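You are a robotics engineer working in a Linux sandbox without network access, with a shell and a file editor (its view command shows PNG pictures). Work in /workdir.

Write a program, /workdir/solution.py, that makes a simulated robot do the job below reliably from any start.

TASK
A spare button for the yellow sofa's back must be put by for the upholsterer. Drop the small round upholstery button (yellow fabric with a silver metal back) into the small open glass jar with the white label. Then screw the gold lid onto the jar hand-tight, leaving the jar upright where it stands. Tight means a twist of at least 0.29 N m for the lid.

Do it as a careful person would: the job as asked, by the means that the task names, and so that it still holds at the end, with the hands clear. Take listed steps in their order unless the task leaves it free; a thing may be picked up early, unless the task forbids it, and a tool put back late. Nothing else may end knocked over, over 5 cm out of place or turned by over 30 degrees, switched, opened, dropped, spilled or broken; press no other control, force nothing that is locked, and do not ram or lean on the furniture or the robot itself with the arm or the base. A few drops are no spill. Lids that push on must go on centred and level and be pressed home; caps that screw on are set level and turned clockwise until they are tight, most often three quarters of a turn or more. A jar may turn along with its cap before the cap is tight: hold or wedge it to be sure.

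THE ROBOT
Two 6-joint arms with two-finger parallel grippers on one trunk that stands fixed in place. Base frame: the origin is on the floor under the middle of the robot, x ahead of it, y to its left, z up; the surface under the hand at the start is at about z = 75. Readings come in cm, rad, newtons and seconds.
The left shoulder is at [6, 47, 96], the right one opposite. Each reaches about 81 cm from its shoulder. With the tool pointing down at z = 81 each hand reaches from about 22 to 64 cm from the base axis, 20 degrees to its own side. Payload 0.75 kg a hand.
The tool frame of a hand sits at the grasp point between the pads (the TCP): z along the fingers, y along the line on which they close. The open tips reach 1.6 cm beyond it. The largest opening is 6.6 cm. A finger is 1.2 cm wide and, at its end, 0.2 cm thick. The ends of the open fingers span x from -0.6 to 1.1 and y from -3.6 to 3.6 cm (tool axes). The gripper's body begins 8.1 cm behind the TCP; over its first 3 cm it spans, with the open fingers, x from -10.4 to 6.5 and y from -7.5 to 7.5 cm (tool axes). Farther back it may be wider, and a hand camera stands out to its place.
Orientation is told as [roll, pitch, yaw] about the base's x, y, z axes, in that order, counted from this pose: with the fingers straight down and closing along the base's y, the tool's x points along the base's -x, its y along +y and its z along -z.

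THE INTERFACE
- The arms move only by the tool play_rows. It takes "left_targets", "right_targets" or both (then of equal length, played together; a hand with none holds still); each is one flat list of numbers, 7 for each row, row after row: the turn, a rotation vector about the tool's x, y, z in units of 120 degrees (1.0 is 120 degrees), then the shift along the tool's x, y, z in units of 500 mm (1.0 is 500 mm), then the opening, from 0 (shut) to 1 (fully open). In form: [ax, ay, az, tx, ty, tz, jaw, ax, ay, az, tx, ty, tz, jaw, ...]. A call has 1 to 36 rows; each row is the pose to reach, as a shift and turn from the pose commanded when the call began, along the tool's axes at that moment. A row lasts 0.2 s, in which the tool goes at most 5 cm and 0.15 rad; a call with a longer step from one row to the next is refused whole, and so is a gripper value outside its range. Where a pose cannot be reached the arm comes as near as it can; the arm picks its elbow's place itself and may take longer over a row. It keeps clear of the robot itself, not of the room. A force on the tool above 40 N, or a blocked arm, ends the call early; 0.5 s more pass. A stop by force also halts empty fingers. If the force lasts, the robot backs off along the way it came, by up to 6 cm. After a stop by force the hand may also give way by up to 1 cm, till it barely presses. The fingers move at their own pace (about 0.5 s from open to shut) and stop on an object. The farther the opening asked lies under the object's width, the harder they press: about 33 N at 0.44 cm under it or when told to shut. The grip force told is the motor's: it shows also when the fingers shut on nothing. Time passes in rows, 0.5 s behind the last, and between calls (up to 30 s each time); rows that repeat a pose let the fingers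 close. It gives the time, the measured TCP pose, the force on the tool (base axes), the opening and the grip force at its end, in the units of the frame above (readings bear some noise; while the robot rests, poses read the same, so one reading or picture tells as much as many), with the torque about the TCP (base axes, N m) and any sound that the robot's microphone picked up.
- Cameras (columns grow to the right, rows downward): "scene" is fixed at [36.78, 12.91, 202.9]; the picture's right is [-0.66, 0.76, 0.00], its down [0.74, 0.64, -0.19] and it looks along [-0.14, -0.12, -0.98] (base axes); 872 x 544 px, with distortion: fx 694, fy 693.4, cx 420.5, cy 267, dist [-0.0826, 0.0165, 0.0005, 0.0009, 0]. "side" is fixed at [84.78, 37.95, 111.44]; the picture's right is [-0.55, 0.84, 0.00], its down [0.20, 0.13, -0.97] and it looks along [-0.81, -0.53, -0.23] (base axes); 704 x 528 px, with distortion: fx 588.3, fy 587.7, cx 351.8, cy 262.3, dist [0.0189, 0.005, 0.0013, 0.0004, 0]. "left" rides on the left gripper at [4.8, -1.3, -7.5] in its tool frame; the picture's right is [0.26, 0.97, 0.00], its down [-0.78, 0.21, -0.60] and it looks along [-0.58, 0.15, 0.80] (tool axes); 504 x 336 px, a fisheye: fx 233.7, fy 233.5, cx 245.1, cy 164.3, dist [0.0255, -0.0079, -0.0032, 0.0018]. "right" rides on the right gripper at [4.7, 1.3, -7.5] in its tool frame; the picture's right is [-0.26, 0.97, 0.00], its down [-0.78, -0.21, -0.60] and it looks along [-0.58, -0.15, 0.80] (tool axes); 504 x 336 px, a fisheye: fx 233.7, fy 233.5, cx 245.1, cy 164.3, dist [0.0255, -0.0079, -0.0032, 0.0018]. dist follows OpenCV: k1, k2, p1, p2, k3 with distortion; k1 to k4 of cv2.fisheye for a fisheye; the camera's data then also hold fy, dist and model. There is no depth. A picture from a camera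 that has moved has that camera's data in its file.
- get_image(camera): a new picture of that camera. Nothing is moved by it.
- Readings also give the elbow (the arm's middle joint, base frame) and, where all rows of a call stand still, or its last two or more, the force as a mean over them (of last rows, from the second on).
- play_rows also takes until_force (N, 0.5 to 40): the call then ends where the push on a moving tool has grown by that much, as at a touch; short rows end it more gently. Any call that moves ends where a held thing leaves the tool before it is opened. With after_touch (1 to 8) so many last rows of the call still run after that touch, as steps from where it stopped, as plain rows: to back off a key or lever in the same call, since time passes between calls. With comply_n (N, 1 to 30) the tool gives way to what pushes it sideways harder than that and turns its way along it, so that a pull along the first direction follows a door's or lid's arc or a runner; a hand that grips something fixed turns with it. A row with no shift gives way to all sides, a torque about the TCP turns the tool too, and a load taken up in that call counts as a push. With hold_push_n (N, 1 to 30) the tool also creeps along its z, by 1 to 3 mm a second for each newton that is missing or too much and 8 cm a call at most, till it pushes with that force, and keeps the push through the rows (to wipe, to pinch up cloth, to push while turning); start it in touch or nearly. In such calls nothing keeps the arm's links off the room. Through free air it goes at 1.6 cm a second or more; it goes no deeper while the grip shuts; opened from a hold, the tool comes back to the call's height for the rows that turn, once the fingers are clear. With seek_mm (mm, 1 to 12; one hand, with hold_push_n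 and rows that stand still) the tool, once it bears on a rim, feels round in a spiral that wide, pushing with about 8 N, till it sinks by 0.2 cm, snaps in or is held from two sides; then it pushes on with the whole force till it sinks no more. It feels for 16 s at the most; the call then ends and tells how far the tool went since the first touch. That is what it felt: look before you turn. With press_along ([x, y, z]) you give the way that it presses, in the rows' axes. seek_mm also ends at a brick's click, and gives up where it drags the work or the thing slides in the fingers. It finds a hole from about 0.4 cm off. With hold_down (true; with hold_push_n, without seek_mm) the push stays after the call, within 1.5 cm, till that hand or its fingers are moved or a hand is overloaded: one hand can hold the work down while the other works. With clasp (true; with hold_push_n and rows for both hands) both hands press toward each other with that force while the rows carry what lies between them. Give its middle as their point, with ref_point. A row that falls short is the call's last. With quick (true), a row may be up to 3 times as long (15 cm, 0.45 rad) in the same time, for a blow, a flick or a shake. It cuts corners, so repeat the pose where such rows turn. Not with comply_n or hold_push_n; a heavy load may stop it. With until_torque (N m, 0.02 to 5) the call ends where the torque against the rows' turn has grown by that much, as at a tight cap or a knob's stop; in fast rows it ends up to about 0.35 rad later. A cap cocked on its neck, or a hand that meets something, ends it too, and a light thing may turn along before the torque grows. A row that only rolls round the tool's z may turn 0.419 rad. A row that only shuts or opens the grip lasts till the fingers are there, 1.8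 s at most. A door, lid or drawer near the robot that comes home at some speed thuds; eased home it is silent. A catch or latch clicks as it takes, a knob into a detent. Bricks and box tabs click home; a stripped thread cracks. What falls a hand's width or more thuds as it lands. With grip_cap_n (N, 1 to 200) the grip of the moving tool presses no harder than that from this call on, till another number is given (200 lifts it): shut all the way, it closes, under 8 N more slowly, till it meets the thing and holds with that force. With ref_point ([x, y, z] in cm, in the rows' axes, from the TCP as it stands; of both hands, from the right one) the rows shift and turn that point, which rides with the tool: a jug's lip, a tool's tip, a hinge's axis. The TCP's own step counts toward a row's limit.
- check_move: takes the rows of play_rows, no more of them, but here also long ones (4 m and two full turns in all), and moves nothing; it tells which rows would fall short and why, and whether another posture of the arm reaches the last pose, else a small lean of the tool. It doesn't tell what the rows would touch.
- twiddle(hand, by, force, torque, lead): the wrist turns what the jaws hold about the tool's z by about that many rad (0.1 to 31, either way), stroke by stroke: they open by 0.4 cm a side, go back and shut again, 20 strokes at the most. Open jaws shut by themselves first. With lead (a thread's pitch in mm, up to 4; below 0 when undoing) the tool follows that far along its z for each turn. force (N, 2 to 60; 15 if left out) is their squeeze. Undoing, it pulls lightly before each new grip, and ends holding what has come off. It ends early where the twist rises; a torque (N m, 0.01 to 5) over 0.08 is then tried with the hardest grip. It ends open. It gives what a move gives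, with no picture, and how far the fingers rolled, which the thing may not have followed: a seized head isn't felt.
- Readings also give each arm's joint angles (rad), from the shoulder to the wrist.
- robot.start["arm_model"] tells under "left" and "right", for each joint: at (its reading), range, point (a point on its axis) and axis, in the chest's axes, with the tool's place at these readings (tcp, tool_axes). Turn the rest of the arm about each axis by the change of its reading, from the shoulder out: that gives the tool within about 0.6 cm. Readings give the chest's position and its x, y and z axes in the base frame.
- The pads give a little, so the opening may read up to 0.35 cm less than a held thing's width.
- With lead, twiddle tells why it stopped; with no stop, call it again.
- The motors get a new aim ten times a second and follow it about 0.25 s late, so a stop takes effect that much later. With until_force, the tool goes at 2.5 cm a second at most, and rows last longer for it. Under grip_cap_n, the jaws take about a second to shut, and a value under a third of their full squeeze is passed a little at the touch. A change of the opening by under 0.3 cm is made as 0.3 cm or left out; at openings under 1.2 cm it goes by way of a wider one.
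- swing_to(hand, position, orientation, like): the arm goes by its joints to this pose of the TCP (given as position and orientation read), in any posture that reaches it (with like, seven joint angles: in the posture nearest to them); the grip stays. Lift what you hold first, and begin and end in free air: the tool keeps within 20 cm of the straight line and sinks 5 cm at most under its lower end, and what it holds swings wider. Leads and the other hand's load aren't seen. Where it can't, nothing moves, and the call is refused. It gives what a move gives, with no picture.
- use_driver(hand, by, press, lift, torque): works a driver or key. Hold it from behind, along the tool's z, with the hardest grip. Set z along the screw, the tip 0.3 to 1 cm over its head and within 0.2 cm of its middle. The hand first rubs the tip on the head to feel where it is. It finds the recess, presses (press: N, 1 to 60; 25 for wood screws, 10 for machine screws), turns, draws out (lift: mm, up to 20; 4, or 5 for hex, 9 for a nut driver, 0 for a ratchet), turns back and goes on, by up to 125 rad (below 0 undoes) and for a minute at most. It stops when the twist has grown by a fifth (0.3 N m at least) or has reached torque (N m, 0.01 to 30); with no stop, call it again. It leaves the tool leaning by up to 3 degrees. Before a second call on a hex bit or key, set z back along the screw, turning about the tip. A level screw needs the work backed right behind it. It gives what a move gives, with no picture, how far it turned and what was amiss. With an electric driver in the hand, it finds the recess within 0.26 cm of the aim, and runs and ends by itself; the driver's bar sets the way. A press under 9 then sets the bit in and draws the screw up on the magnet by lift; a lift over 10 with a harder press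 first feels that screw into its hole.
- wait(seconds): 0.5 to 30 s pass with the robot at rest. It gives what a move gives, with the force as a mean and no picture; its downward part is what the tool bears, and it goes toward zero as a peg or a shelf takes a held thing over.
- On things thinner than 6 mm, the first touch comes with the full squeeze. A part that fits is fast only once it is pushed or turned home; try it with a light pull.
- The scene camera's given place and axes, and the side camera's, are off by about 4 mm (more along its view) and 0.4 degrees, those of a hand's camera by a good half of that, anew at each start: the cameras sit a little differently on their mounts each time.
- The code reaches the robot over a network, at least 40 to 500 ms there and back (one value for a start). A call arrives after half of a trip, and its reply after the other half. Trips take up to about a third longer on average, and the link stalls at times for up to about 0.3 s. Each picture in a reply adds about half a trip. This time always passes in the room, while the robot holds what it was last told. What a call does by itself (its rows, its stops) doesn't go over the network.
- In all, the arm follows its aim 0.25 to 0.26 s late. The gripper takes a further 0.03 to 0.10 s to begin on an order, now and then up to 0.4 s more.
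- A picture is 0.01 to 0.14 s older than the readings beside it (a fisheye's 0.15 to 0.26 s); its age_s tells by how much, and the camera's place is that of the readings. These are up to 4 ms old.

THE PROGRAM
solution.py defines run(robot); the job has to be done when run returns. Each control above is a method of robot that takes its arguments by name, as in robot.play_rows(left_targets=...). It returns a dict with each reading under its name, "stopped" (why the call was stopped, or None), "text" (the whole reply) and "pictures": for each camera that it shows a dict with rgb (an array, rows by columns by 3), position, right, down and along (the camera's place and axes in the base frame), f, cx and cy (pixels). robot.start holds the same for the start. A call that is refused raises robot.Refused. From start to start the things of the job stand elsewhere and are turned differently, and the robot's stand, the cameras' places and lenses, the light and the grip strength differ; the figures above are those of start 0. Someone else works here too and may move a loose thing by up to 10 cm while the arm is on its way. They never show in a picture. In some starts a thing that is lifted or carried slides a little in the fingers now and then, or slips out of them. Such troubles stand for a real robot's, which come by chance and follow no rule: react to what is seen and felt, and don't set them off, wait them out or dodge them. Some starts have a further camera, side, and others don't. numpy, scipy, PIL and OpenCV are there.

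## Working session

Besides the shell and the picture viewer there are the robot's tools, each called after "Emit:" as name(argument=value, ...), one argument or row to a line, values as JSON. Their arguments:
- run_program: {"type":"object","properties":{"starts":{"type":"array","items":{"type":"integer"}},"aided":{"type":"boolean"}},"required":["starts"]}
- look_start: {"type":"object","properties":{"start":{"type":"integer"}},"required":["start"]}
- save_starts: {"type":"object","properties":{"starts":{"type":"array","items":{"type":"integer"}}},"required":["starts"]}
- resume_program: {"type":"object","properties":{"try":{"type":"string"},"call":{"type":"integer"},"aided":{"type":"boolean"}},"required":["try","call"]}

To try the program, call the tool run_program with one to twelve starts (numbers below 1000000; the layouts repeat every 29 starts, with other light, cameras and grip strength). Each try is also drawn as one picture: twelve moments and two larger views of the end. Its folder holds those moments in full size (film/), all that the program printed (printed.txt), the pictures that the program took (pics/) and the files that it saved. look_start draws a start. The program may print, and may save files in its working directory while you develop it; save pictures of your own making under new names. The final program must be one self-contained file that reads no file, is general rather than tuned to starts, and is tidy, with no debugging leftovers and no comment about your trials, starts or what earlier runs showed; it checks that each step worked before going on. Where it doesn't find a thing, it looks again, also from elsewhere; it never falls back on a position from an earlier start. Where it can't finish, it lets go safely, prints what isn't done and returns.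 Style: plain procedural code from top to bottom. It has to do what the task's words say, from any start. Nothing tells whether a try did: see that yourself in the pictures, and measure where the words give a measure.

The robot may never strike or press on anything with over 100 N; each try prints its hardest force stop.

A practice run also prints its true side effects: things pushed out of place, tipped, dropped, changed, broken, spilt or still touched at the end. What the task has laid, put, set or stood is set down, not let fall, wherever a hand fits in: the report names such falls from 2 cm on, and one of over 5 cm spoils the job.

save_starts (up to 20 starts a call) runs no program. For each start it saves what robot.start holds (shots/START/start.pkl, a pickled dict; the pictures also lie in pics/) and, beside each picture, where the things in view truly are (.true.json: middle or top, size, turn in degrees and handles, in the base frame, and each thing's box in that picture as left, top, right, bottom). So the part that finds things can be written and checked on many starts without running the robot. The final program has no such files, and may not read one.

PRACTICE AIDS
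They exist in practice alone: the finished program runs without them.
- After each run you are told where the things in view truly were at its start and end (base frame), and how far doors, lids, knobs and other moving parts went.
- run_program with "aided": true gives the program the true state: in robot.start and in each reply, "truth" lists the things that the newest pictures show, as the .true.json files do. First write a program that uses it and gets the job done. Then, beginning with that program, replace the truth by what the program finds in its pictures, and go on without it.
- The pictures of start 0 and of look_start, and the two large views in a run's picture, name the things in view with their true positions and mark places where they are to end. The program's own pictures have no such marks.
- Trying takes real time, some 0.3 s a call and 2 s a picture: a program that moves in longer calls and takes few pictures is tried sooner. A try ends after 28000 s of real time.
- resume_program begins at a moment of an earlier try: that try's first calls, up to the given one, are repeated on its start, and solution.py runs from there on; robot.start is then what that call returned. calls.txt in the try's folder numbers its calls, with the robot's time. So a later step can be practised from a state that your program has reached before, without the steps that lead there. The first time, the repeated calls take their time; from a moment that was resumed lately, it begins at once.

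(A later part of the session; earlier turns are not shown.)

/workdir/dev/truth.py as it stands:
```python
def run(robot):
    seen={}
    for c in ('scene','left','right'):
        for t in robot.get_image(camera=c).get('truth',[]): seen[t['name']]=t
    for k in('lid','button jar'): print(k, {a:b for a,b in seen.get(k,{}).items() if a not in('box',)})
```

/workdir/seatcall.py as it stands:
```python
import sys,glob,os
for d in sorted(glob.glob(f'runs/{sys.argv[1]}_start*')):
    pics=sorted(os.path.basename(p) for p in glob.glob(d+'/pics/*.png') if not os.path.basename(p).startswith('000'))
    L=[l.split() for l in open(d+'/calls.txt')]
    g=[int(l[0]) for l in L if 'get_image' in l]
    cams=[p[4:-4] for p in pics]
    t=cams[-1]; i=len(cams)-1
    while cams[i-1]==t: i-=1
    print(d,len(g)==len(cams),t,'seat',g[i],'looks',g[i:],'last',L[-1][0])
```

Emit:
run_program(
  starts=[116,117,118,119,120,121,122,123,124,125],
)

```text
start 116: the program ran to its end; ended at 416 s after 237 calls; force stops 0; side effects: none; picture: runs/077_start116/film.png
truly, at the start (base frame, cm): upholstery button middle [34.4, 15.3, 75.8], turned -17.0 degrees; button jar middle [36.0, 1.7, 79.6], turned -120.0 degrees; lid middle [35.0, -17.0, 75.7], turned -90.0 degrees; spare sofa leg middle [60.0, -11.0, 87.9], turned -86.0 degrees; fabric swatch middle [59.6, 7.9, 75.1], its own corners [[53.4, 14.8, 75.2], [52.8, 1.8, 75.1], [65.7, 1.1, 75.1], [66.3, 14.1, 75.1]], 100% lying open; fabric swatch middle [59.6, 23.9, 75.1], its own corners [[52.9, 30.3, 75.1], [53.3, 17.4, 75.1], [66.2, 17.6, 75.1], [65.8, 30.5, 75.1]], 100% lying open; spare corner block middle [60.0, -11.0, 76.9], turned -86.0 degrees
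truly, at the end (base frame, cm): upholstery button middle [35.5, 1.0, 76.2], turned 9.0 degrees; button jar middle [35.5, 1.1, 79.6], turned -132.0 degrees; fabric swatch middle [59.6, 39.9, 75.1], its own corners [[53.6, 47.0, 75.1], [52.6, 34.1, 75.1], [65.5, 32.9, 75.1], [66.5, 45.8, 75.2]], 100% lying open; armrest cover middle [63.0, -38.4, 76.5], its own corners [[50.6, -22.7, 76.5], [50.7, -52.1, 76.5], [73.4, -53.1, 76.9], [73.4, -23.9, 76.6]], 100% lying open; pressing board middle [62.8, -38.0, 75.7], turned -90.0 degrees; fabric swatch middle [59.6, 55.9, 75.1], its own corners [[52.8, 62.2, 75.1], [53.4, 49.3, 75.1], [66.3, 49.7, 75.1], [65.7, 62.6, 75.1]], 100% lying open
truly, parts that move: dial turns from 0 (shut) to 355 (open) degrees: 0 at the start, 0 to 0 on the way, 0 at the end

start 117: the program ran to its end; ended at 404 s after 247 calls; force stops 0; side effects: none; picture: runs/077_start117/film.png
truly, at the start (base frame, cm): upholstery button middle [47.8, 15.1, 75.8], turned -159.0 degrees; button jar middle [28.3, 3.9, 79.6], turned 43.0 degrees; lid middle [35.0, -12.0, 75.7], turned -90.0 degrees; spare sofa leg middle [60.0, -6.0, 87.9], turned -86.0 degrees; spare corner block middle [60.0, -6.0, 76.9], turned -86.0 degrees; fabric swatch middle [59.6, 12.9, 75.1], its own corners [[53.4, 19.8, 75.2], [52.8, 6.8, 75.1], [65.7, 6.1, 75.1], [66.3, 19.1, 75.1]], 100% lying open; fabric swatch middle [59.6, 28.9, 75.1], its own corners [[52.9, 35.3, 75.1], [53.3, 22.4, 75.1], [66.2, 22.6, 75.1], [65.8, 35.5, 75.1]], 100% lying open
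truly, at the end (base frame, cm): upholstery button middle [27.3, 3.0, 76.2], turned 179.0 degrees; button jar middle [27.4, 2.8, 79.6], turned 26.0 degrees; fabric swatch middle [59.6, 44.9, 75.1], its own corners [[53.6, 52.0, 75.1], [52.6, 39.1, 75.1], [65.5, 37.9, 75.1], [66.5, 50.8, 75.2]], 100% lying open; fabric swatch middle [59.6, 28.9, 75.1], its own corners [[52.9, 35.3, 75.1], [53.3, 22.4, 75.1], [66.2, 22.6, 75.1], [65.8, 35.5, 75.1]], 100% lying open; lid middle [27.4, 2.8, 83.9], turned 38.0 degrees; armrest cover middle [63.0, -33.4, 76.5], its own corners [[50.6, -17.7, 76.5], [50.7, -47.1, 76.5], [73.4, -48.1, 76.9], [73.4, -18.9, 76.6]], 100% lying open; pressing board middle [62.8, -33.0, 75.7], turned -90.0 degrees
truly, parts that move: dial turns from 0 (shut) to 355 (open) degrees: 0 at the start, 0 to 0 on the way, 0 at the end; sticky lint roll turns from 0 (shut) to 360 (open) degrees: -0 at the start, -0 to -0 on the way, -0 at the end; sewing drawer slides from 0 (shut) to 320 (open) mm: 0 at the start, 0 to 0 on the way, 0 at the end
Trying again: the button is not where it was seen.

start 118: the program ran to its end; ended at 306 s after 201 calls; force stops 0; side effects: none; picture: runs/077_start118/film.png
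truly, at the start (base frame, cm): upholstery button middle [47.3, 1.8, 75.8], turned -8.0 degrees; button jar middle [35.5, 1.1, 79.6], turned -103.0 degrees; lid middle [40.0, -12.0, 75.7], turned -90.0 degrees; spare sofa leg middle [65.0, -6.0, 87.9], turned -86.0 degrees; fabric swatch middle [64.6, 12.9, 75.1], its own corners [[58.4, 19.8, 75.2], [57.8, 6.8, 75.1], [70.7, 6.1, 75.1], [71.3, 19.1, 75.1]], 100% lying open; fabric swatch middle [64.6, 28.9, 75.1], its own corners [[57.9, 35.3, 75.1], [58.3, 22.4, 75.1], [71.2, 22.6, 75.1], [70.8, 35.5, 75.1]], 100% lying open; sewing drawer middle [52.0, 24.7, 63.7], slid to 0.0 (shut 0.0, open 32.0)
truly, at the end (base frame, cm): upholstery button middle [34.7, 1.4, 76.2], turned 53.0 degrees; button jar middle [35.2, 1.0, 79.6], turned -111.0 degrees
truly, parts that move: sewing drawer slides from 0 (shut) to 320 (open) mm: 0 at the start, 0 to 0 on the way, 0 at the end

start 119: the program ran to its end; ended at 337 s after 222 calls; force stops 0; side effects: none; picture: runs/077_start119/film.png
truly, at the start (base frame, cm): upholstery button middle [51.0, 7.5, 75.8], turned -62.0 degrees; button jar middle [36.6, 9.8, 79.6], turned 1.0 degrees; lid middle [40.0, -12.0, 75.7], turned -90.0 degrees; spare sofa leg middle [65.0, -6.0, 87.9], turned -86.0 degrees; spare corner block middle [65.0, -6.0, 76.9], turned -86.0 degrees; fabric swatch middle [64.6, 12.9, 75.1], its own corners [[58.4, 19.7, 75.2], [57.8, 6.8, 75.1], [70.7, 6.1, 75.1], [71.3, 19.0, 75.1]], 100% lying open; fabric swatch middle [64.6, 28.9, 75.1], its own corners [[57.9, 35.3, 75.1], [58.3, 22.4, 75.1], [71.2, 22.6, 75.1], [70.8, 35.5, 75.1]], 100% lying open; sewing drawer middle [52.0, 24.7, 63.7], slid to 0.0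 (shut 0.0, open 32.0)
truly, at the end (base frame, cm): upholstery button middle [36.2, 9.7, 76.2], turned -60.0 degrees; button jar middle [36.3, 9.4, 79.6], turned 1.0 degrees; lid middle [36.3, 9.4, 83.9], turned 79.0 degrees; fabric swatch middle [64.6, 44.9, 75.1], its own corners [[58.6, 52.0, 75.1], [57.6, 39.0, 75.1], [70.5, 37.9, 75.1], [71.5, 50.8, 75.2]], 100% lying open
truly, parts that move: sewing drawer slides from 0 (shut) to 320 (open) mm: 0 at the start, 0 to 0 on the way, 0 at the end; dial turns from 0 (shut) to 355 (open) degrees: 0 at the start, 0 to 0 on the way, 0 at the end; sticky lint roll turns from 0 (shut) to 360 (open) degrees: -0 at the start, -0 to -0 on the way, -0 at the end; linen drawer slides from 0 (shut) to 320 (open) mm: 0 at the start, 0 to 0 on the way, 0 at the end
Trying again: the button does not show where it should.

start 120: the program ran to its end; ended at 292 s after 219 calls; force stops 0; side effects: none; picture: runs/077_start120/film.png
truly, at the start (base frame, cm): upholstery button middle [43.8, 10.3, 75.8], turned 86.0 degrees; button jar middle [39.2, -4.8, 79.6], turned 99.0 degrees; lid middle [30.0, -12.0, 75.7], turned -90.0 degrees; spare sofa leg middle [55.0, -6.0, 87.9], turned -86.0 degrees; fabric swatch middle [54.6, 12.9, 75.1], its own corners [[48.4, 19.7, 75.2], [47.8, 6.8, 75.1], [60.7, 6.1, 75.1], [61.3, 19.1, 75.1]], 100% lying open; fabric swatch middle [54.6, 28.9, 75.1], its own corners [[47.9, 35.3, 75.1], [48.3, 22.4, 75.1], [61.2, 22.6, 75.1], [60.8, 35.5, 75.1]], 100% lying open; spare corner block middle [55.0, -6.0, 76.9], turned -86.0 degrees; armrest cover middle [58.0, -33.4, 76.5], its own corners [[45.6, -17.7, 76.5], [45.7, -47.1, 76.5], [68.4, -48.1, 76.9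], [68.4, -18.9, 76.6]], 100% lying open; pressing board middle [57.8, -33.0, 75.7], turned -90.0 degrees
truly, at the end (base frame, cm): upholstery button middle [38.8, -4.6, 76.2], turned 114.0 degrees; button jar middle [39.2, -5.2, 79.6], turned 93.0 degrees; fabric swatch middle [54.6, 44.9, 75.1], its own corners [[48.6, 52.0, 75.1], [47.6, 39.0, 75.1], [60.5, 37.9, 75.1], [61.5, 50.8, 75.2]], 100% lying open; armrest cover middle [58.0, -33.4, 76.5], its own corners [[45.6, -17.7, 76.5], [45.7, -47.1, 76.5], [68.4, -48.1, 76.9], [68.4, -18.9, 76.6]], 100% lying open; fabric swatch middle [54.6, 28.9, 75.1], its own corners [[47.9, 35.3, 75.1], [48.3, 22.4, 75.1], [61.2, 22.6, 75.1], [60.8, 35.5, 75.1]], 100% lying open; pressing board middle [57.8, -33.0, 75.7], turned -90.0 degrees; fabric swatch middle [54.6, 60.9, 75.1], its own corners [[47.8, 67.2, 75.1], [48.4, 54.3, 75.1], [61.3, 54.7, 75.1], [60.7, 67.6, 75.1]], 100% lying open; iron heat dial middle [57.0, -68.5, 83.5], turned to 0.0 degrees (shut 0.0, open 270.0); lid middle [39.2, -5.2, 83.9], turned -20.0 degrees; iron middle [57.0, -67.0, 83.2], turned -90.0 degrees
truly, parts that move: iron heat dial turns from 0 (shut) to 270 (open) degrees: 0 at the start, 0 to 0 on the way, 0 at the end; dial turns from 0 (shut) to 355 (open) degrees: 0 at the start, 0 to 0 on the way, 0 at the end; sticky lint roll turns from 0 (shut) to 360 (open) degrees: -0 at the start, -0 to -0 on the way, -0 at the end
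Trying again: the button does not show where it should.

start 121: the program ran to its end; ended at 268 s after 199 calls; force stops 0; side effects: none; picture: runs/077_start121/film.png
truly, at the start (base frame, cm): upholstery button middle [50.2, 3.0, 75.8], turned -177.0 degrees; button jar middle [32.6, -7.9, 79.6], turned 152.0 degrees; lid middle [40.0, -17.0, 75.7], turned -90.0 degrees; spare sofa leg middle [65.0, -11.0, 87.9], turned -86.0 degrees; fabric swatch middle [64.6, 7.9, 75.1], its own corners [[58.4, 14.7, 75.2], [57.8, 1.8, 75.1], [70.7, 1.1, 75.1], [71.3, 14.0, 75.1]], 100% lying open; spare corner block middle [65.0, -11.0, 76.9], turned -86.0 degrees; fabric swatch middle [64.6, 23.9, 75.1], its own corners [[57.9, 30.3, 75.1], [58.3, 17.4, 75.1], [71.2, 17.6, 75.1], [70.8, 30.5, 75.1]], 100% lying open
truly, at the end (base frame, cm): upholstery button middle [32.5, -8.1, 76.2], turned 165.0 degrees; button jar middle [32.8, -8.2, 79.6], turned 156.0 degrees; lid middle [32.8, -8.2, 83.9], turned 49.0 degrees; fabric swatch middle [64.6, 39.9, 75.1], its own corners [[58.6, 47.0, 75.1], [57.6, 34.0, 75.1], [70.5, 32.9, 75.1], [71.5, 45.8, 75.2]], 100% lying open
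truly, parts that move: dial turns from 0 (shut) to 355 (open) degrees: 0 at the start, 0 to 0 on the way, 0 at the end

start 122: the program ran to its end; ended at 347 s after 235 calls; force stops 0; side effects: none; picture: runs/077_start122/film.png
truly, at the start (base frame, cm): upholstery button middle [35.9, 10.7, 75.8], turned -115.0 degrees; button jar middle [25.7, 0.5, 79.6], turned -22.0 degrees; fabric swatch middle [47.2, 23.0, 75.1], its own corners [[37.9, 23.4, 75.2], [46.7, 13.9, 75.1], [56.3, 22.5, 75.1], [47.5, 32.1, 75.1]], 100% lying open; spare sofa leg middle [60.8, 9.9, 87.9], turned -41.0 degrees; fabric swatch middle [35.8, 34.3, 75.1], its own corners [[26.6, 34.1, 75.1], [36.0, 25.2, 75.1], [45.0, 34.5, 75.1], [35.6, 43.4, 75.1]], 100% lying open; lid middle [47.4, -12.0, 75.7], turned -45.0 degrees; spare corner block middle [60.8, 9.9, 76.9], turned -41.0 degrees; scrubbing brush middle [45.0, 45.5, 79.2], turned -49.0 degrees; fabric swatch middle [24.5, 45.6, 75.1], its own corners [[15.3, 46.4, 75.1], [23.7, 36.5, 75.1], [33.7, 44.8, 75.1], [25.2, 54.7, 75.2]], 100% lying open
truly, at the end (base frame, cm): upholstery button middle [24.4, -0.1, 76.2], turned -166.0 degrees; button jar middle [24.4, -0.1, 79.6], turned -42.0 degrees; scrubbing brush middle [45.0, 45.5, 79.2], turned -49.0 degrees; fabric swatch middle [24.5, 45.6, 75.1], its own corners [[15.3, 46.4, 75.1], [23.7, 36.5, 75.1], [33.7, 44.8, 75.1], [25.2, 54.7, 75.2]], 100% lying open; fabric swatch middle [35.8, 34.3, 75.1], its own corners [[26.6, 34.1, 75.1], [36.0, 25.2, 75.1], [45.0, 34.5, 75.1], [35.6, 43.4, 75.1]], 100% lying open; sticky lint roll middle [29.2, 57.4, 77.6], turned to -0.0 degrees (shut 0.0, open 360.0); lint roller middle [25.4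, 61.2, 77.6], turned -45.0 degrees; fabric swatch middle [13.2, 56.9, 75.1], its own corners [[4.0, 56.6, 75.1], [13.5, 47.8, 75.1], [22.4, 57.3, 75.1], [12.8, 66.0, 75.1]], 100% lying open; fabric swatch middle [47.2, 23.0, 75.1], its own corners [[37.9, 23.4, 75.2], [46.7, 13.9, 75.1], [56.3, 22.5, 75.1], [47.5, 32.1, 75.1]], 100% lying open; fabric catalogue cover middle [34.4, 74.0, 77.6], turned to -0.0 degrees (shut 0.0, open 178.0); fabric catalogue middle [34.2, 73.8, 76.4], turned -48.0 degrees; sewing drawer middle [29.9, 22.5, 63.7], slid to 0.0 (shut 0.0, open 32.0)
truly, parts that move: sticky lint roll turns from 0 (shut) to 360 (open) degrees: -0 at the start, -0 to -0 on the way, -0 at the end; fabric catalogue cover turns from 0 (shut) to 178 (open) degrees: -0 at the start, -0 to -0 on the way, -0 at the end; dial turns from 0 (shut) to 355 (open) degrees: 0 at the start, 0 to 0 on the way, 0 at the end; sewing drawer slides from 0 (shut) to 320 (open) mm: 0 at the start, 0 to 0 on the way, 0 at the end; spray bottle trigger turns from 0 (shut) to 20 (open) degrees: -0 at the start, -0 to -0 on the way, -0 at the end

start 123: the program ran to its end; ended at 377 s after 237 calls; force stops 0; side effects: none; picture: runs/077_start123/film.png
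truly, at the start (base frame, cm): upholstery button middle [44.0, 8.0, 75.8], turned 135.0 degrees; button jar middle [31.8, 7.0, 79.6], turned -86.0 degrees; lid middle [40.0, -12.0, 75.7], turned -90.0 degrees; spare sofa leg middle [65.0, -6.0, 87.9], turned -86.0 degrees; spare corner block middle [65.0, -6.0, 76.9], turned -86.0 degrees
truly, at the end (base frame, cm): upholstery button middle [30.7, 6.7, 76.2], turned 104.0 degrees; button jar middle [30.9, 6.5, 79.6], turned -109.0 degrees; lid middle [30.9, 6.5, 83.9], turned 82.0 degrees; fabric swatch middle [64.6, 44.9, 75.1], its own corners [[58.6, 52.0, 75.1], [57.6, 39.1, 75.1], [70.5, 37.9, 75.1], [71.5, 50.8, 75.2]], 100% lying open
truly, parts that move: sewing drawer slides from 0 (shut) to 320 (open) mm: 0 at the start, 0 to 0 on the way, 0 at the end; dial turns from 0 (shut) to 355 (open) degrees: 0 at the start, 0 to 0 on the way, 0 at the end; linen drawer slides from 0 (shut) to 320 (open) mm: 0 at the start, 0 to 0 on the way, 0 at the end
Trying again: the button is not where it was seen.

start 124: the program ran to its end; ended at 422 s after 240 calls; force stops 0; side effects: none; picture: runs/077_start124/film.png
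truly, at the start (base frame, cm): upholstery button middle [32.2, 17.4, 75.8], turned 145.0 degrees; button jar middle [52.5, 3.8, 79.6], turned 114.0 degrees; lid middle [40.0, -12.0, 75.7], turned -90.0 degrees; spare sofa leg middle [65.0, -6.0, 87.9], turned -86.0 degrees
truly, at the end (base frame, cm): upholstery button middle [52.0, 3.0, 76.2], turned 164.0 degrees; button jar middle [52.1, 2.8, 79.6], turned 93.0 degrees; fabric swatch middle [64.6, 44.9, 75.1], its own corners [[58.6, 52.0, 75.1], [57.6, 39.0, 75.1], [70.5, 37.9, 75.1], [71.5, 50.8, 75.2]], 100% lying open
truly, parts that move: sewing drawer slides from 0 (shut) to 320 (open) mm: 0 at the start, 0 to 0 on the way, 0 at the end; dial turns from 0 (shut) to 355 (open) degrees: 0 at the start, 0 to 0 on the way, 0 at the end; sticky lint roll turns from 0 (shut) to 360 (open) degrees: -0 at the start, -0 to -0 on the way, -0 at the end
Trying again: the button does not show where it should.

start 125: the program ran to its end; ended at 426 s after 254 calls; force stops 0; side effects: none; picture: runs/077_start125/film.png
truly, at the start (base frame, cm): upholstery button middle [30.4, -2.2, 75.8], turned 75.0 degrees; button jar middle [45.7, -8.4, 79.6], turned -80.0 degrees; spare sofa leg middle [60.0, -11.0, 87.9], turned -86.0 degrees; lid middle [35.0, -17.0, 75.7], turned -90.0 degrees; fabric swatch middle [59.6, 7.9, 75.1], its own corners [[53.4, 14.7, 75.2], [52.8, 1.8, 75.1], [65.7, 1.1, 75.1], [66.3, 14.0, 75.1]], 100% lying open; spare corner block middle [60.0, -11.0, 76.9], turned -86.0 degrees; fabric swatch middle [59.6, 23.9, 75.1], its own corners [[52.9, 30.3, 75.1], [53.3, 17.4, 75.1], [66.2, 17.6, 75.1], [65.8, 30.5, 75.1]], 100% lying open
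truly, at the end (base frame, cm): upholstery button middle [45.6, -10.1, 76.2], turned 46.0 degrees; button jar middle [46.0, -10.0, 79.6], turned -91.0 degrees; lid middle [46.0, -10.0, 83.9], turned 103.0 degrees; fabric swatch middle [59.6, 39.9, 75.1], its own corners [[53.6, 47.0, 75.1], [52.6, 34.0, 75.1], [65.5, 32.9, 75.1], [66.5, 45.8, 75.2]], 100% lying open; armrest cover middle [63.0, -38.4, 76.5], its own corners [[50.6, -22.7, 76.5], [50.7, -52.1, 76.5], [73.4, -53.1, 76.9], [73.4, -23.9, 76.6]], 100% lying open; pressing board middle [62.8, -38.0, 75.7], turned -90.0 degrees; fabric swatch middle [59.6, 55.9, 75.1], its own corners [[52.8, 62.2, 75.1], [53.4, 49.3, 75.1], [66.3, 49.7, 75.1], [65.7, 62.6, 75.1]], 100% lying open
truly, parts that move: dial turns from 0 (shut) to 355 (open) degrees: 0 at the start, 0 to 0 on the way, 0 at the end
```

```bash
cd /workdir && python seatcall.py 077
```

```text
runs/077_start116 True right seat 129 looks [129, 149, 170, 193, 214, 233] last 237
runs/077_start117 True right seat 111 looks [111, 131, 157, 179, 202, 226, 243] last 247
runs/077_start118 True right seat 94 looks [94, 110, 131, 154, 176, 197] last 201
runs/077_start119 True right seat 118 looks [118, 134, 156, 176, 198, 218] last 222
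runs/077_start120 True right seat 106 looks [106, 122, 145, 168, 194, 215] last 219
runs/077_start121 True right seat 93 looks [93, 109, 130, 152, 174, 195] last 199
runs/077_start122 True right seat 99 looks [99, 119, 140, 167, 189, 213, 231] last 235
runs/077_start123 True right seat 106 looks [106, 126, 148, 169, 189, 212, 233] last 237
runs/077_start124 True right seat 114 looks [114, 134, 154, 175, 195, 218, 236] last 240
runs/077_start125 True right seat 108 looks [108, 128, 149, 171, 193, 215, 232, 250] last 254
```

```bash
cd /workdir && cmp cand.py runs/077_start125/solution.py && cp dev/truth.py solution.py
```

```text
(no output)
```

Emit:
resume_program(
  try="077_start116",
  call=129,
  aided=true,
)

```text
start 116: the program ran to its end; ended at 233 s after 3 calls; force stops 0; side effects: button jar is still touched; button jar/cap is still touched; picture: runs/078_start116/film.png
truly, at the start (base frame, cm): upholstery button middle [34.4, 15.3, 75.8], turned -17.0 degrees; button jar middle [36.0, 1.7, 79.6], turned -120.0 degrees; lid middle [35.0, -17.0, 75.7], turned -90.0 degrees; spare sofa leg middle [60.0, -11.0, 87.9], turned -86.0 degrees; fabric swatch middle [59.6, 7.9, 75.1], its own corners [[53.4, 14.8, 75.2], [52.8, 1.8, 75.1], [65.7, 1.1, 75.1], [66.3, 14.1, 75.1]], 100% lying open; fabric swatch middle [59.6, 23.9, 75.1], its own corners [[52.9, 30.3, 75.1], [53.3, 17.4, 75.1], [66.2, 17.6, 75.1], [65.8, 30.5, 75.1]], 100% lying open; spare corner block middle [60.0, -11.0, 76.9], turned -86.0 degrees
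truly, at the end (base frame, cm): upholstery button middle [35.6, 1.5, 76.3], turned 17.0 degrees; button jar middle [35.6, 1.5, 79.7], turned -124.0 degrees; lid middle [35.5, 1.5, 84.4], turned -14.0 degrees; fabric swatch middle [59.6, 7.9, 75.1], its own corners [[53.4, 14.8, 75.2], [52.8, 1.8, 75.1], [65.7, 1.1, 75.1], [66.3, 14.1, 75.1]], 100% lying open; spare corner block middle [60.0, -11.0, 76.9], turned -86.0 degrees; spare sofa leg middle [60.0, -11.0, 87.9], turned -86.0 degrees; fabric swatch middle [59.6, 23.9, 75.1], its own corners [[52.9, 30.3, 75.1], [53.3, 17.4, 75.1], [66.2, 17.6, 75.1], [65.8, 30.5, 75.1]], 100% lying open; scrubbing brush middle [74.0, 25.3, 79.2], turned -94.0 degrees; fabric swatch middle [59.6, 39.9, 75.1], its own corners [[53.6, 47.0, 75.1], [52.6, 34.1, 75.1], [65.5, 32.9, 75.1], [66.5, 45.8, 75.2]], 100% lying open
lid {'name': 'lid', 'centre': [35.5, 1.5, 84.4], 'size': [5.8, 5.7, 1.5], 'yaw': -14.0, 'tilt': 6, 'foot_top_z': [83.4, 85.5]}
button jar {'name': 'button jar', 'centre': [35.6, 1.5, 79.7], 'size': [6.8, 6.8, 9.3], 'yaw': -124.0, 'tilt': 0, 'foot_top_z': [75.0, 84.3]}
```

Emit:
resume_program(
  try="077_start116",
  call=233,
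  aided=true,
)

```text
start 116: the program ran to its end; ended at 403 s after 3 calls; force stops 0; side effects: none; picture: runs/079_start116/film.png
truly, at the start (base frame, cm): upholstery button middle [34.4, 15.3, 75.8], turned -17.0 degrees; button jar middle [36.0, 1.7, 79.6], turned -120.0 degrees; lid middle [35.0, -17.0, 75.7], turned -90.0 degrees; spare sofa leg middle [60.0, -11.0, 87.9], turned -86.0 degrees; fabric swatch middle [59.6, 7.9, 75.1], its own corners [[53.4, 14.8, 75.2], [52.8, 1.8, 75.1], [65.7, 1.1, 75.1], [66.3, 14.1, 75.1]], 100% lying open; fabric swatch middle [59.6, 23.9, 75.1], its own corners [[52.9, 30.3, 75.1], [53.3, 17.4, 75.1], [66.2, 17.6, 75.1], [65.8, 30.5, 75.1]], 100% lying open; spare corner block middle [60.0, -11.0, 76.9], turned -86.0 degrees
truly, at the end (base frame, cm): upholstery button middle [35.5, 1.0, 76.2], turned 9.0 degrees; button jar middle [35.5, 1.1, 79.6], turned -132.0 degrees; lid middle [35.5, 1.1, 83.9], turned 70.0 degrees; fabric swatch middle [59.6, 7.9, 75.1], its own corners [[53.4, 14.8, 75.2], [52.8, 1.8, 75.1], [65.7, 1.1, 75.1], [66.3, 14.1, 75.1]], 100% lying open; spare sofa leg middle [60.0, -11.0, 87.9], turned -86.0 degrees; spare corner block middle [60.0, -11.0, 76.9], turned -86.0 degrees; fabric swatch middle [59.6, 23.9, 75.1], its own corners [[52.9, 30.3, 75.1], [53.3, 17.4, 75.1], [66.2, 17.6, 75.1], [65.8, 30.5, 75.1]], 100% lying open; fabric swatch middle [59.6, 39.9, 75.1], its own corners [[53.6, 47.0, 75.1], [52.6, 34.1, 75.1], [65.5, 32.9, 75.1], [66.5, 45.8, 75.2]], 100% lying open; scrubbing brush middle [74.0, 25.3, 79.2], turned -94.0 degrees
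lid {'name': 'lid', 'centre': [35.5, 1.1, 83.9], 'size': [5.8, 5.7, 1.5], 'yaw': 70.0, 'tilt': 0, 'foot_top_z': [83.2, 84.7]}
button jar {'name': 'button jar', 'centre': [35.5, 1.1, 79.6], 'size': [6.8, 6.8, 9.3], 'yaw': -132.0, 'tilt': 0, 'foot_top_z': [75.0, 84.3]}
```

Emit:
resume_program(
  try="077_start117",
  call=111,
  aided=true,
)

```text
start 117: the program ran to its end; ended at 193 s after 3 calls; force stops 0; side effects: button jar is still touched; button jar/cap is still touched; picture: runs/080_start117/film.png
truly, at the start (base frame, cm): upholstery button middle [47.8, 15.1, 75.8], turned -159.0 degrees; button jar middle [28.3, 3.9, 79.6], turned 43.0 degrees; lid middle [35.0, -12.0, 75.7], turned -90.0 degrees; spare sofa leg middle [60.0, -6.0, 87.9], turned -86.0 degrees; spare corner block middle [60.0, -6.0, 76.9], turned -86.0 degrees; fabric swatch middle [59.6, 12.9, 75.1], its own corners [[53.4, 19.8, 75.2], [52.8, 6.8, 75.1], [65.7, 6.1, 75.1], [66.3, 19.1, 75.1]], 100% lying open; fabric swatch middle [59.6, 28.9, 75.1], its own corners [[52.9, 35.3, 75.1], [53.3, 22.4, 75.1], [66.2, 22.6, 75.1], [65.8, 35.5, 75.1]], 100% lying open
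truly, at the end (base frame, cm): upholstery button middle [27.9, 3.6, 76.2], turned -163.0 degrees; button jar middle [28.1, 3.4, 79.7], turned 44.0 degrees; lid middle [28.1, 3.4, 84.2], turned -34.0 degrees; fabric swatch middle [59.6, 12.9, 75.1], its own corners [[53.4, 19.8, 75.2], [52.8, 6.8, 75.1], [65.7, 6.1, 75.1], [66.3, 19.1, 75.1]], 100% lying open; spare corner block middle [60.0, -6.0, 76.9], turned -86.0 degrees; spare sofa leg middle [60.0, -6.0, 87.9], turned -86.0 degrees; fabric swatch middle [59.6, 28.9, 75.1], its own corners [[52.9, 35.3, 75.1], [53.3, 22.4, 75.1], [66.2, 22.6, 75.1], [65.8, 35.5, 75.1]], 100% lying open
truly, parts that move: dial turns from 0 (shut) to 355 (open) degrees: 0 at the start, 0 to 0 on the way, 0 at the end; sticky lint roll turns from 0 (shut) to 360 (open) degrees: -0 at the start, -0 to -0 on the way, -0 at the end
lid {'name': 'lid', 'centre': [28.1, 3.4, 84.2], 'size': [5.8, 5.7, 1.5], 'yaw': -34.0, 'tilt': 0, 'foot_top_z': [83.4, 85.0]}
button jar {'name': 'button jar', 'centre': [28.1, 3.4, 79.7], 'size': [6.8, 6.8, 9.3], 'yaw': 44.0, 'tilt': 0, 'foot_top_z': [75.0, 84.3]}
```

Emit:
resume_program(
  try="077_start118",
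  call=94,
  aided=true,
)

```text
start 118: the program ran to its end; ended at 153 s after 3 calls; force stops 0; side effects: button jar is still touched; button jar/cap is still touched; picture: runs/081_start118/film.png
truly, at the start (base frame, cm): upholstery button middle [47.3, 1.8, 75.8], turned -8.0 degrees; button jar middle [35.5, 1.1, 79.6], turned -103.0 degrees; lid middle [40.0, -12.0, 75.7], turned -90.0 degrees; spare sofa leg middle [65.0, -6.0, 87.9], turned -86.0 degrees; fabric swatch middle [64.6, 12.9, 75.1], its own corners [[58.4, 19.8, 75.2], [57.8, 6.8, 75.1], [70.7, 6.1, 75.1], [71.3, 19.1, 75.1]], 100% lying open; fabric swatch middle [64.6, 28.9, 75.1], its own corners [[57.9, 35.3, 75.1], [58.3, 22.4, 75.1], [71.2, 22.6, 75.1], [70.8, 35.5, 75.1]], 100% lying open; sewing drawer middle [52.0, 24.7, 63.7], slid to 0.0 (shut 0.0, open 32.0)
truly, at the end (base frame, cm): upholstery button middle [34.6, 1.4, 76.3], turned 54.0 degrees; button jar middle [35.1, 0.9, 79.7], turned -109.0 degrees; lid middle [35.1, 0.8, 84.2], turned -112.0 degrees; spare corner block middle [65.0, -6.0, 76.9], turned -86.0 degrees; spare sofa leg middle [65.0, -6.0, 87.9], turned -86.0 degrees; fabric swatch middle [64.6, 12.9, 75.1], its own corners [[58.4, 19.8, 75.2], [57.8, 6.8, 75.1], [70.7, 6.1, 75.1], [71.3, 19.1, 75.1]], 100% lying open; fabric swatch middle [64.6, 28.9, 75.1], its own corners [[57.9, 35.3, 75.1], [58.3, 22.4, 75.1], [71.2, 22.6, 75.1], [70.8, 35.5, 75.1]], 100% lying open
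truly, parts that move: sewing drawer slides from 0 (shut) to 320 (open) mm: 0 at the start, 0 to 0 on the way, 0 at the end; dial turns from 0 (shut) to 355 (open) degrees: 0 at the start, 0 to 0 on the way, 0 at the end; linen drawer slides from 0 (shut) to 320 (open) mm: 0 at the start, 0 to 0 on the way, 0 at the end
lid {'name': 'lid', 'centre': [35.1, 0.8, 84.2], 'size': [5.8, 5.7, 1.5], 'yaw': -112.0, 'tilt': 1, 'foot_top_z': [83.4, 85.1]}
button jar {'name': 'button jar', 'centre': [35.1, 0.9, 79.7], 'size': [6.8, 6.8, 9.3], 'yaw': -109.0, 'tilt': 1, 'foot_top_z': [74.9, 84.4]}
```

Emit:
resume_program(
  try="077_start118",
  call=197,
  aided=true,
)

```text
start 118: the program ran to its end; ended at 293 s after 3 calls; force stops 0; side effects: none; picture: runs/082_start118/film.png
truly, at the start (base frame, cm): upholstery button middle [47.3, 1.8, 75.8], turned -8.0 degrees; button jar middle [35.5, 1.1, 79.6], turned -103.0 degrees; lid middle [40.0, -12.0, 75.7], turned -90.0 degrees; spare sofa leg middle [65.0, -6.0, 87.9], turned -86.0 degrees; fabric swatch middle [64.6, 12.9, 75.1], its own corners [[58.4, 19.8, 75.2], [57.8, 6.8, 75.1], [70.7, 6.1, 75.1], [71.3, 19.1, 75.1]], 100% lying open; fabric swatch middle [64.6, 28.9, 75.1], its own corners [[57.9, 35.3, 75.1], [58.3, 22.4, 75.1], [71.2, 22.6, 75.1], [70.8, 35.5, 75.1]], 100% lying open; sewing drawer middle [52.0, 24.7, 63.7], slid to 0.0 (shut 0.0, open 32.0)
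truly, at the end (base frame, cm): upholstery button middle [34.7, 1.4, 76.2], turned 53.0 degrees; button jar middle [35.2, 1.0, 79.6], turned -111.0 degrees; lid middle [35.2, 1.0, 83.9], turned -24.0 degrees; fabric swatch middle [64.6, 12.9, 75.1], its own corners [[58.4, 19.8, 75.2], [57.8, 6.8, 75.1], [70.7, 6.1, 75.1], [71.3, 19.1, 75.1]], 100% lying open; spare corner block middle [65.0, -6.0, 76.9], turned -86.0 degrees; spare sofa leg middle [65.0, -6.0, 87.9], turned -86.0 degrees; fabric swatch middle [64.6, 28.9, 75.1], its own corners [[57.9, 35.3, 75.1], [58.3, 22.4, 75.1], [71.2, 22.6, 75.1], [70.8, 35.5, 75.1]], 100% lying open
truly, parts that move: sewing drawer slides from 0 (shut) to 320 (open) mm: 0 at the start, 0 to 0 on the way, 0 at the end
lid {'name': 'lid', 'centre': [35.2, 1.0, 83.9], 'size': [5.8, 5.7, 1.5], 'yaw': -24.0, 'tilt': 0, 'foot_top_z': [83.1, 84.6]}
button jar {'name': 'button jar', 'centre': [35.2, 1.0, 79.6], 'size': [6.8, 6.8, 9.3], 'yaw': -111.0, 'tilt': 0, 'foot_top_z': [75.0, 84.3]}
```

Emit:
resume_program(
  try="077_start119",
  call=118,
  aided=true,
)

```text
start 119: the program ran to its end; ended at 187 s after 3 calls; force stops 0; side effects: button jar is still touched; button jar/cap is still touched; picture: runs/083_start119/film.png
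truly, at the start (base frame, cm): upholstery button middle [51.0, 7.5, 75.8], turned -62.0 degrees; button jar middle [36.6, 9.8, 79.6], turned 1.0 degrees; lid middle [40.0, -12.0, 75.7], turned -90.0 degrees; spare sofa leg middle [65.0, -6.0, 87.9], turned -86.0 degrees; spare corner block middle [65.0, -6.0, 76.9], turned -86.0 degrees; fabric swatch middle [64.6, 12.9, 75.1], its own corners [[58.4, 19.7, 75.2], [57.8, 6.8, 75.1], [70.7, 6.1, 75.1], [71.3, 19.0, 75.1]], 100% lying open; fabric swatch middle [64.6, 28.9, 75.1], its own corners [[57.9, 35.3, 75.1], [58.3, 22.4, 75.1], [71.2, 22.6, 75.1], [70.8, 35.5, 75.1]], 100% lying open; sewing drawer middle [52.0, 24.7, 63.7], slid to 0.0 (shut 0.0, open 32.0)
truly, at the end (base frame, cm): upholstery button middle [36.3, 9.8, 76.3], turned -58.0 degrees; button jar middle [36.4, 9.5, 79.7], turned 3.0 degrees; lid middle [36.4, 9.4, 84.2], turned -9.0 degrees; sewing drawer middle [52.0, 24.7, 63.7], slid to 0.0 (shut 0.0, open 32.0); fabric swatch middle [64.6, 12.9, 75.1], its own corners [[58.4, 19.7, 75.2], [57.8, 6.8, 75.1], [70.7, 6.1, 75.1], [71.3, 19.0, 75.1]], 100% lying open; spare corner block middle [65.0, -6.0, 76.9], turned -86.0 degrees; spare sofa leg middle [65.0, -6.0, 87.9], turned -86.0 degrees; fabric swatch middle [64.6, 28.9, 75.1], its own corners [[57.9, 35.3, 75.1], [58.3, 22.4, 75.1], [71.2, 22.6, 75.1], [70.8, 35.5, 75.1]], 100% lying open; fabric swatch middle [64.6, 44.9, 75.1], its own corners [[58.6, 52.0, 75.1], [57.6, 39.0, 75.1], [70.5, 37.9, 75.1], [71.5, 50.8, 75.2]], 100% lying open
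truly, parts that move: sewing drawer slides from 0 (shut) to 320 (open) mm: 0 at the start, 0 to 0 on the way, 0 at the end; dial turns from 0 (shut) to 355 (open) degrees: 0 at the start, 0 to 0 on the way, 0 at the end; sticky lint roll turns from 0 (shut) to 360 (open) degrees: -0 at the start, -0 to -0 on the way, -0 at the end
lid {'name': 'lid', 'centre': [36.4, 9.4, 84.2], 'size': [5.8, 5.7, 1.5], 'yaw': -9.0, 'tilt': 1, 'foot_top_z': [83.4, 85.0]}
button jar {'name': 'button jar', 'centre': [36.4, 9.5, 79.7], 'size': [6.8, 6.8, 9.3], 'yaw': 3.0, 'tilt': 1, 'foot_top_z': [75.0, 84.4]}
```

Emit:
resume_program(
  try="077_start120",
  call=106,
  aided=true,
)

```text
start 120: the program ran to its end; ended at 146 s after 3 calls; force stops 0; side effects: button jar is still touched; button jar/cap is still touched; picture: runs/084_start120/film.png
truly, at the start (base frame, cm): upholstery button middle [43.8, 10.3, 75.8], turned 86.0 degrees; button jar middle [39.2, -4.8, 79.6], turned 99.0 degrees; lid middle [30.0, -12.0, 75.7], turned -90.0 degrees; spare sofa leg middle [55.0, -6.0, 87.9], turned -86.0 degrees; fabric swatch middle [54.6, 12.9, 75.1], its own corners [[48.4, 19.7, 75.2], [47.8, 6.8, 75.1], [60.7, 6.1, 75.1], [61.3, 19.1, 75.1]], 100% lying open; fabric swatch middle [54.6, 28.9, 75.1], its own corners [[47.9, 35.3, 75.1], [48.3, 22.4, 75.1], [61.2, 22.6, 75.1], [60.8, 35.5, 75.1]], 100% lying open; spare corner block middle [55.0, -6.0, 76.9], turned -86.0 degrees; armrest cover middle [58.0, -33.4, 76.5], its own corners [[45.6, -17.7, 76.5], [45.7, -47.1, 76.5], [68.4, -48.1, 76.9], [68.4, -18.9, 76.6]], 100% lying open; pressing board middle [57.8, -33.0, 75.7], turned -90.0 degrees
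truly, at the end (base frame, cm): upholstery button middle [38.6, -4.5, 76.3], turned 118.0 degrees; button jar middle [39.1, -5.0, 79.7], turned 97.0 degrees; lid middle [39.1, -5.1, 84.2], turned -106.0 degrees; spare sofa leg middle [55.0, -6.0, 87.9], turned -86.0 degrees; spare corner block middle [55.0, -6.0, 76.9], turned -86.0 degrees; fabric swatch middle [54.6, 12.9, 75.1], its own corners [[48.4, 19.7, 75.2], [47.8, 6.8, 75.1], [60.7, 6.1, 75.1], [61.3, 19.1, 75.1]], 100% lying open; pressing board middle [57.8, -33.0, 75.7], turned -90.0 degrees; armrest cover middle [58.0, -33.4, 76.5], its own corners [[45.6, -17.7, 76.5], [45.7, -47.1, 76.5], [68.4, -48.1, 76.9], [68.4, -18.9, 76.6]], 100% lying open; fabric swatch middle [54.6, 28.9, 75.1], its own corners [[47.9, 35.3, 75.1], [48.3, 22.4, 75.1], [61.2, 22.6, 75.1], [60.8, 35.5, 75.1]], 100% lying open; scrubbing brush middle [69.0, 30.3, 79.2], turned -94.0 degrees
truly, parts that move: iron heat dial turns from 0 (shut) to 270 (open) degrees: 0 at the start, 0 to 0 on the way, 0 at the end; dial turns from 0 (shut) to 355 (open) degrees: 0 at the start, 0 to 0 on the way, 0 at the end; sticky lint roll turns from 0 (shut) to 360 (open) degrees: -0 at the start, -0 to -0 on the way, -0 at the end
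lid {'name': 'lid', 'centre': [39.1, -5.1, 84.2], 'size': [5.8, 5.7, 1.5], 'yaw': -106.0, 'tilt': 0, 'foot_top_z': [83.4, 85.0]}
button jar {'name': 'button jar', 'centre': [39.1, -5.0, 79.7], 'size': [6.8, 6.8, 9.3], 'yaw': 97.0, 'tilt': 0, 'foot_top_z': [75.0, 84.3]}
```

Emit:
resume_program(
  try="077_start121",
  call=93,
  aided=true,
)

```text
start 121: the program ran to its end; ended at 130 s after 3 calls; force stops 0; side effects: button jar is still touched; button jar/cap is still touched; picture: runs/085_start121/film.png
truly, at the start (base frame, cm): upholstery button middle [50.2, 3.0, 75.8], turned -177.0 degrees; button jar middle [32.6, -7.9, 79.6], turned 152.0 degrees; lid middle [40.0, -17.0, 75.7], turned -90.0 degrees; spare sofa leg middle [65.0, -11.0, 87.9], turned -86.0 degrees; fabric swatch middle [64.6, 7.9, 75.1], its own corners [[58.4, 14.7, 75.2], [57.8, 1.8, 75.1], [70.7, 1.1, 75.1], [71.3, 14.0, 75.1]], 100% lying open; spare corner block middle [65.0, -11.0, 76.9], turned -86.0 degrees; fabric swatch middle [64.6, 23.9, 75.1], its own corners [[57.9, 30.3, 75.1], [58.3, 17.4, 75.1], [71.2, 17.6, 75.1], [70.8, 30.5, 75.1]], 100% lying open
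truly, at the end (base frame, cm): upholstery button middle [32.4, -8.0, 76.3], turned 165.0 degrees; button jar middle [32.7, -8.2, 79.7], turned 156.0 degrees; lid middle [32.7, -8.3, 84.2], turned -41.0 degrees; spare sofa leg middle [65.0, -11.0, 87.9], turned -86.0 degrees; spare corner block middle [65.0, -11.0, 76.9], turned -86.0 degrees; fabric swatch middle [64.6, 7.9, 75.1], its own corners [[58.4, 14.7, 75.2], [57.8, 1.8, 75.1], [70.7, 1.1, 75.1], [71.3, 14.0, 75.1]], 100% lying open; fabric swatch middle [64.6, 23.9, 75.1], its own corners [[57.9, 30.3, 75.1], [58.3, 17.4, 75.1], [71.2, 17.6, 75.1], [70.8, 30.5, 75.1]], 100% lying open
truly, parts that move: dial turns from 0 (shut) to 355 (open) degrees: 0 at the start, 0 to 0 on the way, 0 at the end
lid {'name': 'lid', 'centre': [32.7, -8.3, 84.2], 'size': [5.8, 5.7, 1.5], 'yaw': -41.0, 'tilt': 0, 'foot_top_z': [83.4, 85.0]}
button jar {'name': 'button jar', 'centre': [32.7, -8.2, 79.7], 'size': [6.8, 6.8, 9.3], 'yaw': 156.0, 'tilt': 0, 'foot_top_z': [75.0, 84.3]}
```

Emit:
resume_program(
  try="077_start122",
  call=99,
  aided=true,
)

```text
start 122: the program ran to its end; ended at 152 s after 3 calls; force stops 0; side effects: button jar is still touched; button jar/cap is still touched; picture: runs/086_start122/film.png
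truly, at the start (base frame, cm): upholstery button middle [35.9, 10.7, 75.8], turned -115.0 degrees; button jar middle [25.7, 0.5, 79.6], turned -22.0 degrees; fabric swatch middle [47.2, 23.0, 75.1], its own corners [[37.9, 23.4, 75.2], [46.7, 13.9, 75.1], [56.3, 22.5, 75.1], [47.5, 32.1, 75.1]], 100% lying open; spare sofa leg middle [60.8, 9.9, 87.9], turned -41.0 degrees; fabric swatch middle [35.8, 34.3, 75.1], its own corners [[26.6, 34.1, 75.1], [36.0, 25.2, 75.1], [45.0, 34.5, 75.1], [35.6, 43.4, 75.1]], 100% lying open; lid middle [47.4, -12.0, 75.7], turned -45.0 degrees; spare corner block middle [60.8, 9.9, 76.9], turned -41.0 degrees; scrubbing brush middle [45.0, 45.5, 79.2], turned -49.0 degrees; fabric swatch middle [24.5, 45.6, 75.1], its own corners [[15.3, 46.4, 75.1], [23.7, 36.5, 75.1], [33.7, 44.8, 75.1], [25.2, 54.7, 75.2]], 100% lying open
truly, at the end (base frame, cm): upholstery button middle [25.6, 0.4, 76.3], turned -145.0 degrees; button jar middle [25.5, 0.4, 79.7], turned -22.0 degrees; lid middle [25.4, 0.3, 84.3], turned -8.0 degrees; sewing drawer middle [29.9, 22.5, 63.7], slid to 0.0 (shut 0.0, open 32.0); fabric swatch middle [47.2, 23.0, 75.1], its own corners [[37.9, 23.4, 75.2], [46.7, 13.9, 75.1], [56.3, 22.5, 75.1], [47.5, 32.1, 75.1]], 100% lying open; fabric swatch middle [35.8, 34.3, 75.1], its own corners [[26.6, 34.1, 75.1], [36.0, 25.2, 75.1], [45.0, 34.5, 75.1], [35.6, 43.4, 75.1]], 100% lying open; spare corner block middle [60.8, 9.9, 76.9], turned -41.0 degrees; spare sofa leg middle [60.8, 9.9, 87.9], turned -41.0 degrees; fabric swatch middle [24.5, 45.6, 75.1], its own corners [[15.3, 46.4, 75.1], [23.7, 36.5, 75.1], [33.7, 44.8, 75.1], [25.2, 54.7, 75.2]], 100% lying open
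truly, parts that move: sticky lint roll turns from 0 (shut) to 360 (open) degrees: -0 at the start, -0 to -0 on the way, -0 at the end; fabric catalogue cover turns from 0 (shut) to 178 (open) degrees: -0 at the start, -0 to -0 on the way, -0 at the end; sewing drawer slides from 0 (shut) to 320 (open) mm: 0 at the start, 0 to 0 on the way, 0 at the end
lid {'name': 'lid', 'centre': [25.4, 0.3, 84.3], 'size': [5.8, 5.7, 1.5], 'yaw': -8.0, 'tilt': 2, 'foot_top_z': [83.4, 85.1]}
button jar {'name': 'button jar', 'centre': [25.5, 0.4, 79.7], 'size': [6.8, 6.8, 9.3], 'yaw': -22.0, 'tilt': 2, 'foot_top_z': [74.9, 84.5]}
```

Emit:
resume_program(
  try="077_start122",
  call=231,
  aided=true,
)

```text
start 122: the program ran to its end; ended at 333 s after 3 calls; force stops 0; side effects: none; picture: runs/087_start122/film.png
truly, at the start (base frame, cm): upholstery button middle [35.9, 10.7, 75.8], turned -115.0 degrees; button jar middle [25.7, 0.5, 79.6], turned -22.0 degrees; fabric swatch middle [47.2, 23.0, 75.1], its own corners [[37.9, 23.4, 75.2], [46.7, 13.9, 75.1], [56.3, 22.5, 75.1], [47.5, 32.1, 75.1]], 100% lying open; spare sofa leg middle [60.8, 9.9, 87.9], turned -41.0 degrees; fabric swatch middle [35.8, 34.3, 75.1], its own corners [[26.6, 34.1, 75.1], [36.0, 25.2, 75.1], [45.0, 34.5, 75.1], [35.6, 43.4, 75.1]], 100% lying open; lid middle [47.4, -12.0, 75.7], turned -45.0 degrees; spare corner block middle [60.8, 9.9, 76.9], turned -41.0 degrees; scrubbing brush middle [45.0, 45.5, 79.2], turned -49.0 degrees; fabric swatch middle [24.5, 45.6, 75.1], its own corners [[15.3, 46.4, 75.1], [23.7, 36.5, 75.1], [33.7, 44.8, 75.1], [25.2, 54.7, 75.2]], 100% lying open
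truly, at the end (base frame, cm): upholstery button middle [24.4, -0.1, 76.2], turned -166.0 degrees; button jar middle [24.4, -0.1, 79.6], turned -42.0 degrees; lid middle [24.4, -0.1, 83.9], turned 67.0 degrees; sewing drawer middle [29.9, 22.5, 63.7], slid to 0.0 (shut 0.0, open 32.0); fabric swatch middle [47.2, 23.0, 75.1], its own corners [[37.9, 23.4, 75.2], [46.7, 13.9, 75.1], [56.3, 22.5, 75.1], [47.5, 32.1, 75.1]], 100% lying open; fabric swatch middle [35.8, 34.3, 75.1], its own corners [[26.6, 34.1, 75.1], [36.0, 25.2, 75.1], [45.0, 34.5, 75.1], [35.6, 43.4, 75.1]], 100% lying open; spare corner block middle [60.8, 9.9, 76.9], turned -41.0 degrees; spare sofa leg middle [60.8, 9.9, 87.9], turned -41.0 degrees; fabric swatch middle [24.5, 45.6, 75.1], its own corners [[15.3, 46.4, 75.1], [23.7, 36.5, 75.1], [33.7, 44.8, 75.1], [25.2, 54.7, 75.2]], 100% lying open; scrubbing brush middle [45.0, 45.5, 79.2], turned -49.0 degrees
truly, parts that move: sewing drawer slides from 0 (shut) to 320 (open) mm: 0 at the start, 0 to 0 on the way, 0 at the end
lid {'name': 'lid', 'centre': [24.4, -0.1, 83.9], 'size': [5.8, 5.7, 1.5], 'yaw': 67.0, 'tilt': 0, 'foot_top_z': [83.2, 84.7]}
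button jar {'name': 'button jar', 'centre': [24.4, -0.1, 79.6], 'size': [6.8, 6.8, 9.3], 'yaw': -42.0, 'tilt': 0, 'foot_top_z': [75.0, 84.3]}
```

Emit:
resume_program(
  try="077_start123",
  call=106,
  aided=true,
)

```text
start 123: the program ran to its end; ended at 178 s after 3 calls; force stops 0; side effects: button jar is still touched; button jar/cap is still touched; picture: runs/088_start123/film.png
truly, at the start (base frame, cm): upholstery button middle [44.0, 8.0, 75.8], turned 135.0 degrees; button jar middle [31.8, 7.0, 79.6], turned -86.0 degrees; lid middle [40.0, -12.0, 75.7], turned -90.0 degrees; spare sofa leg middle [65.0, -6.0, 87.9], turned -86.0 degrees; spare corner block middle [65.0, -6.0, 76.9], turned -86.0 degrees
truly, at the end (base frame, cm): upholstery button middle [30.9, 6.8, 76.3], turned 115.0 degrees; button jar middle [31.1, 6.6, 79.7], turned -98.0 degrees; lid middle [31.1, 6.6, 84.2], turned 4.0 degrees; sewing drawer middle [52.0, 24.7, 63.7], slid to 0.0 (shut 0.0, open 32.0); fabric swatch middle [64.6, 12.9, 75.1], its own corners [[58.4, 19.8, 75.2], [57.8, 6.8, 75.1], [70.7, 6.1, 75.1], [71.3, 19.1, 75.1]], 100% lying open; spare corner block middle [65.0, -6.0, 76.9], turned -86.0 degrees; spare sofa leg middle [65.0, -6.0, 87.9], turned -86.0 degrees; fabric swatch middle [64.6, 28.9, 75.1], its own corners [[57.9, 35.3, 75.1], [58.3, 22.4, 75.1], [71.2, 22.6, 75.1], [70.8, 35.5, 75.1]], 100% lying open
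truly, parts that move: sewing drawer slides from 0 (shut) to 320 (open) mm: 0 at the start, 0 to 0 on the way, 0 at the end; dial turns from 0 (shut) to 355 (open) degrees: 0 at the start, 0 to 0 on the way, 0 at the end; linen drawer slides from 0 (shut) to 320 (open) mm: 0 at the start, 0 to 0 on the way, 0 at the end
lid {'name': 'lid', 'centre': [31.1, 6.6, 84.2], 'size': [5.8, 5.7, 1.5], 'yaw': 4.0, 'tilt': 0, 'foot_top_z': [83.4, 85.0]}
button jar {'name': 'button jar', 'centre': [31.1, 6.6, 79.7], 'size': [6.8, 6.8, 9.3], 'yaw': -98.0, 'tilt': 0, 'foot_top_z': [75.0, 84.3]}
```

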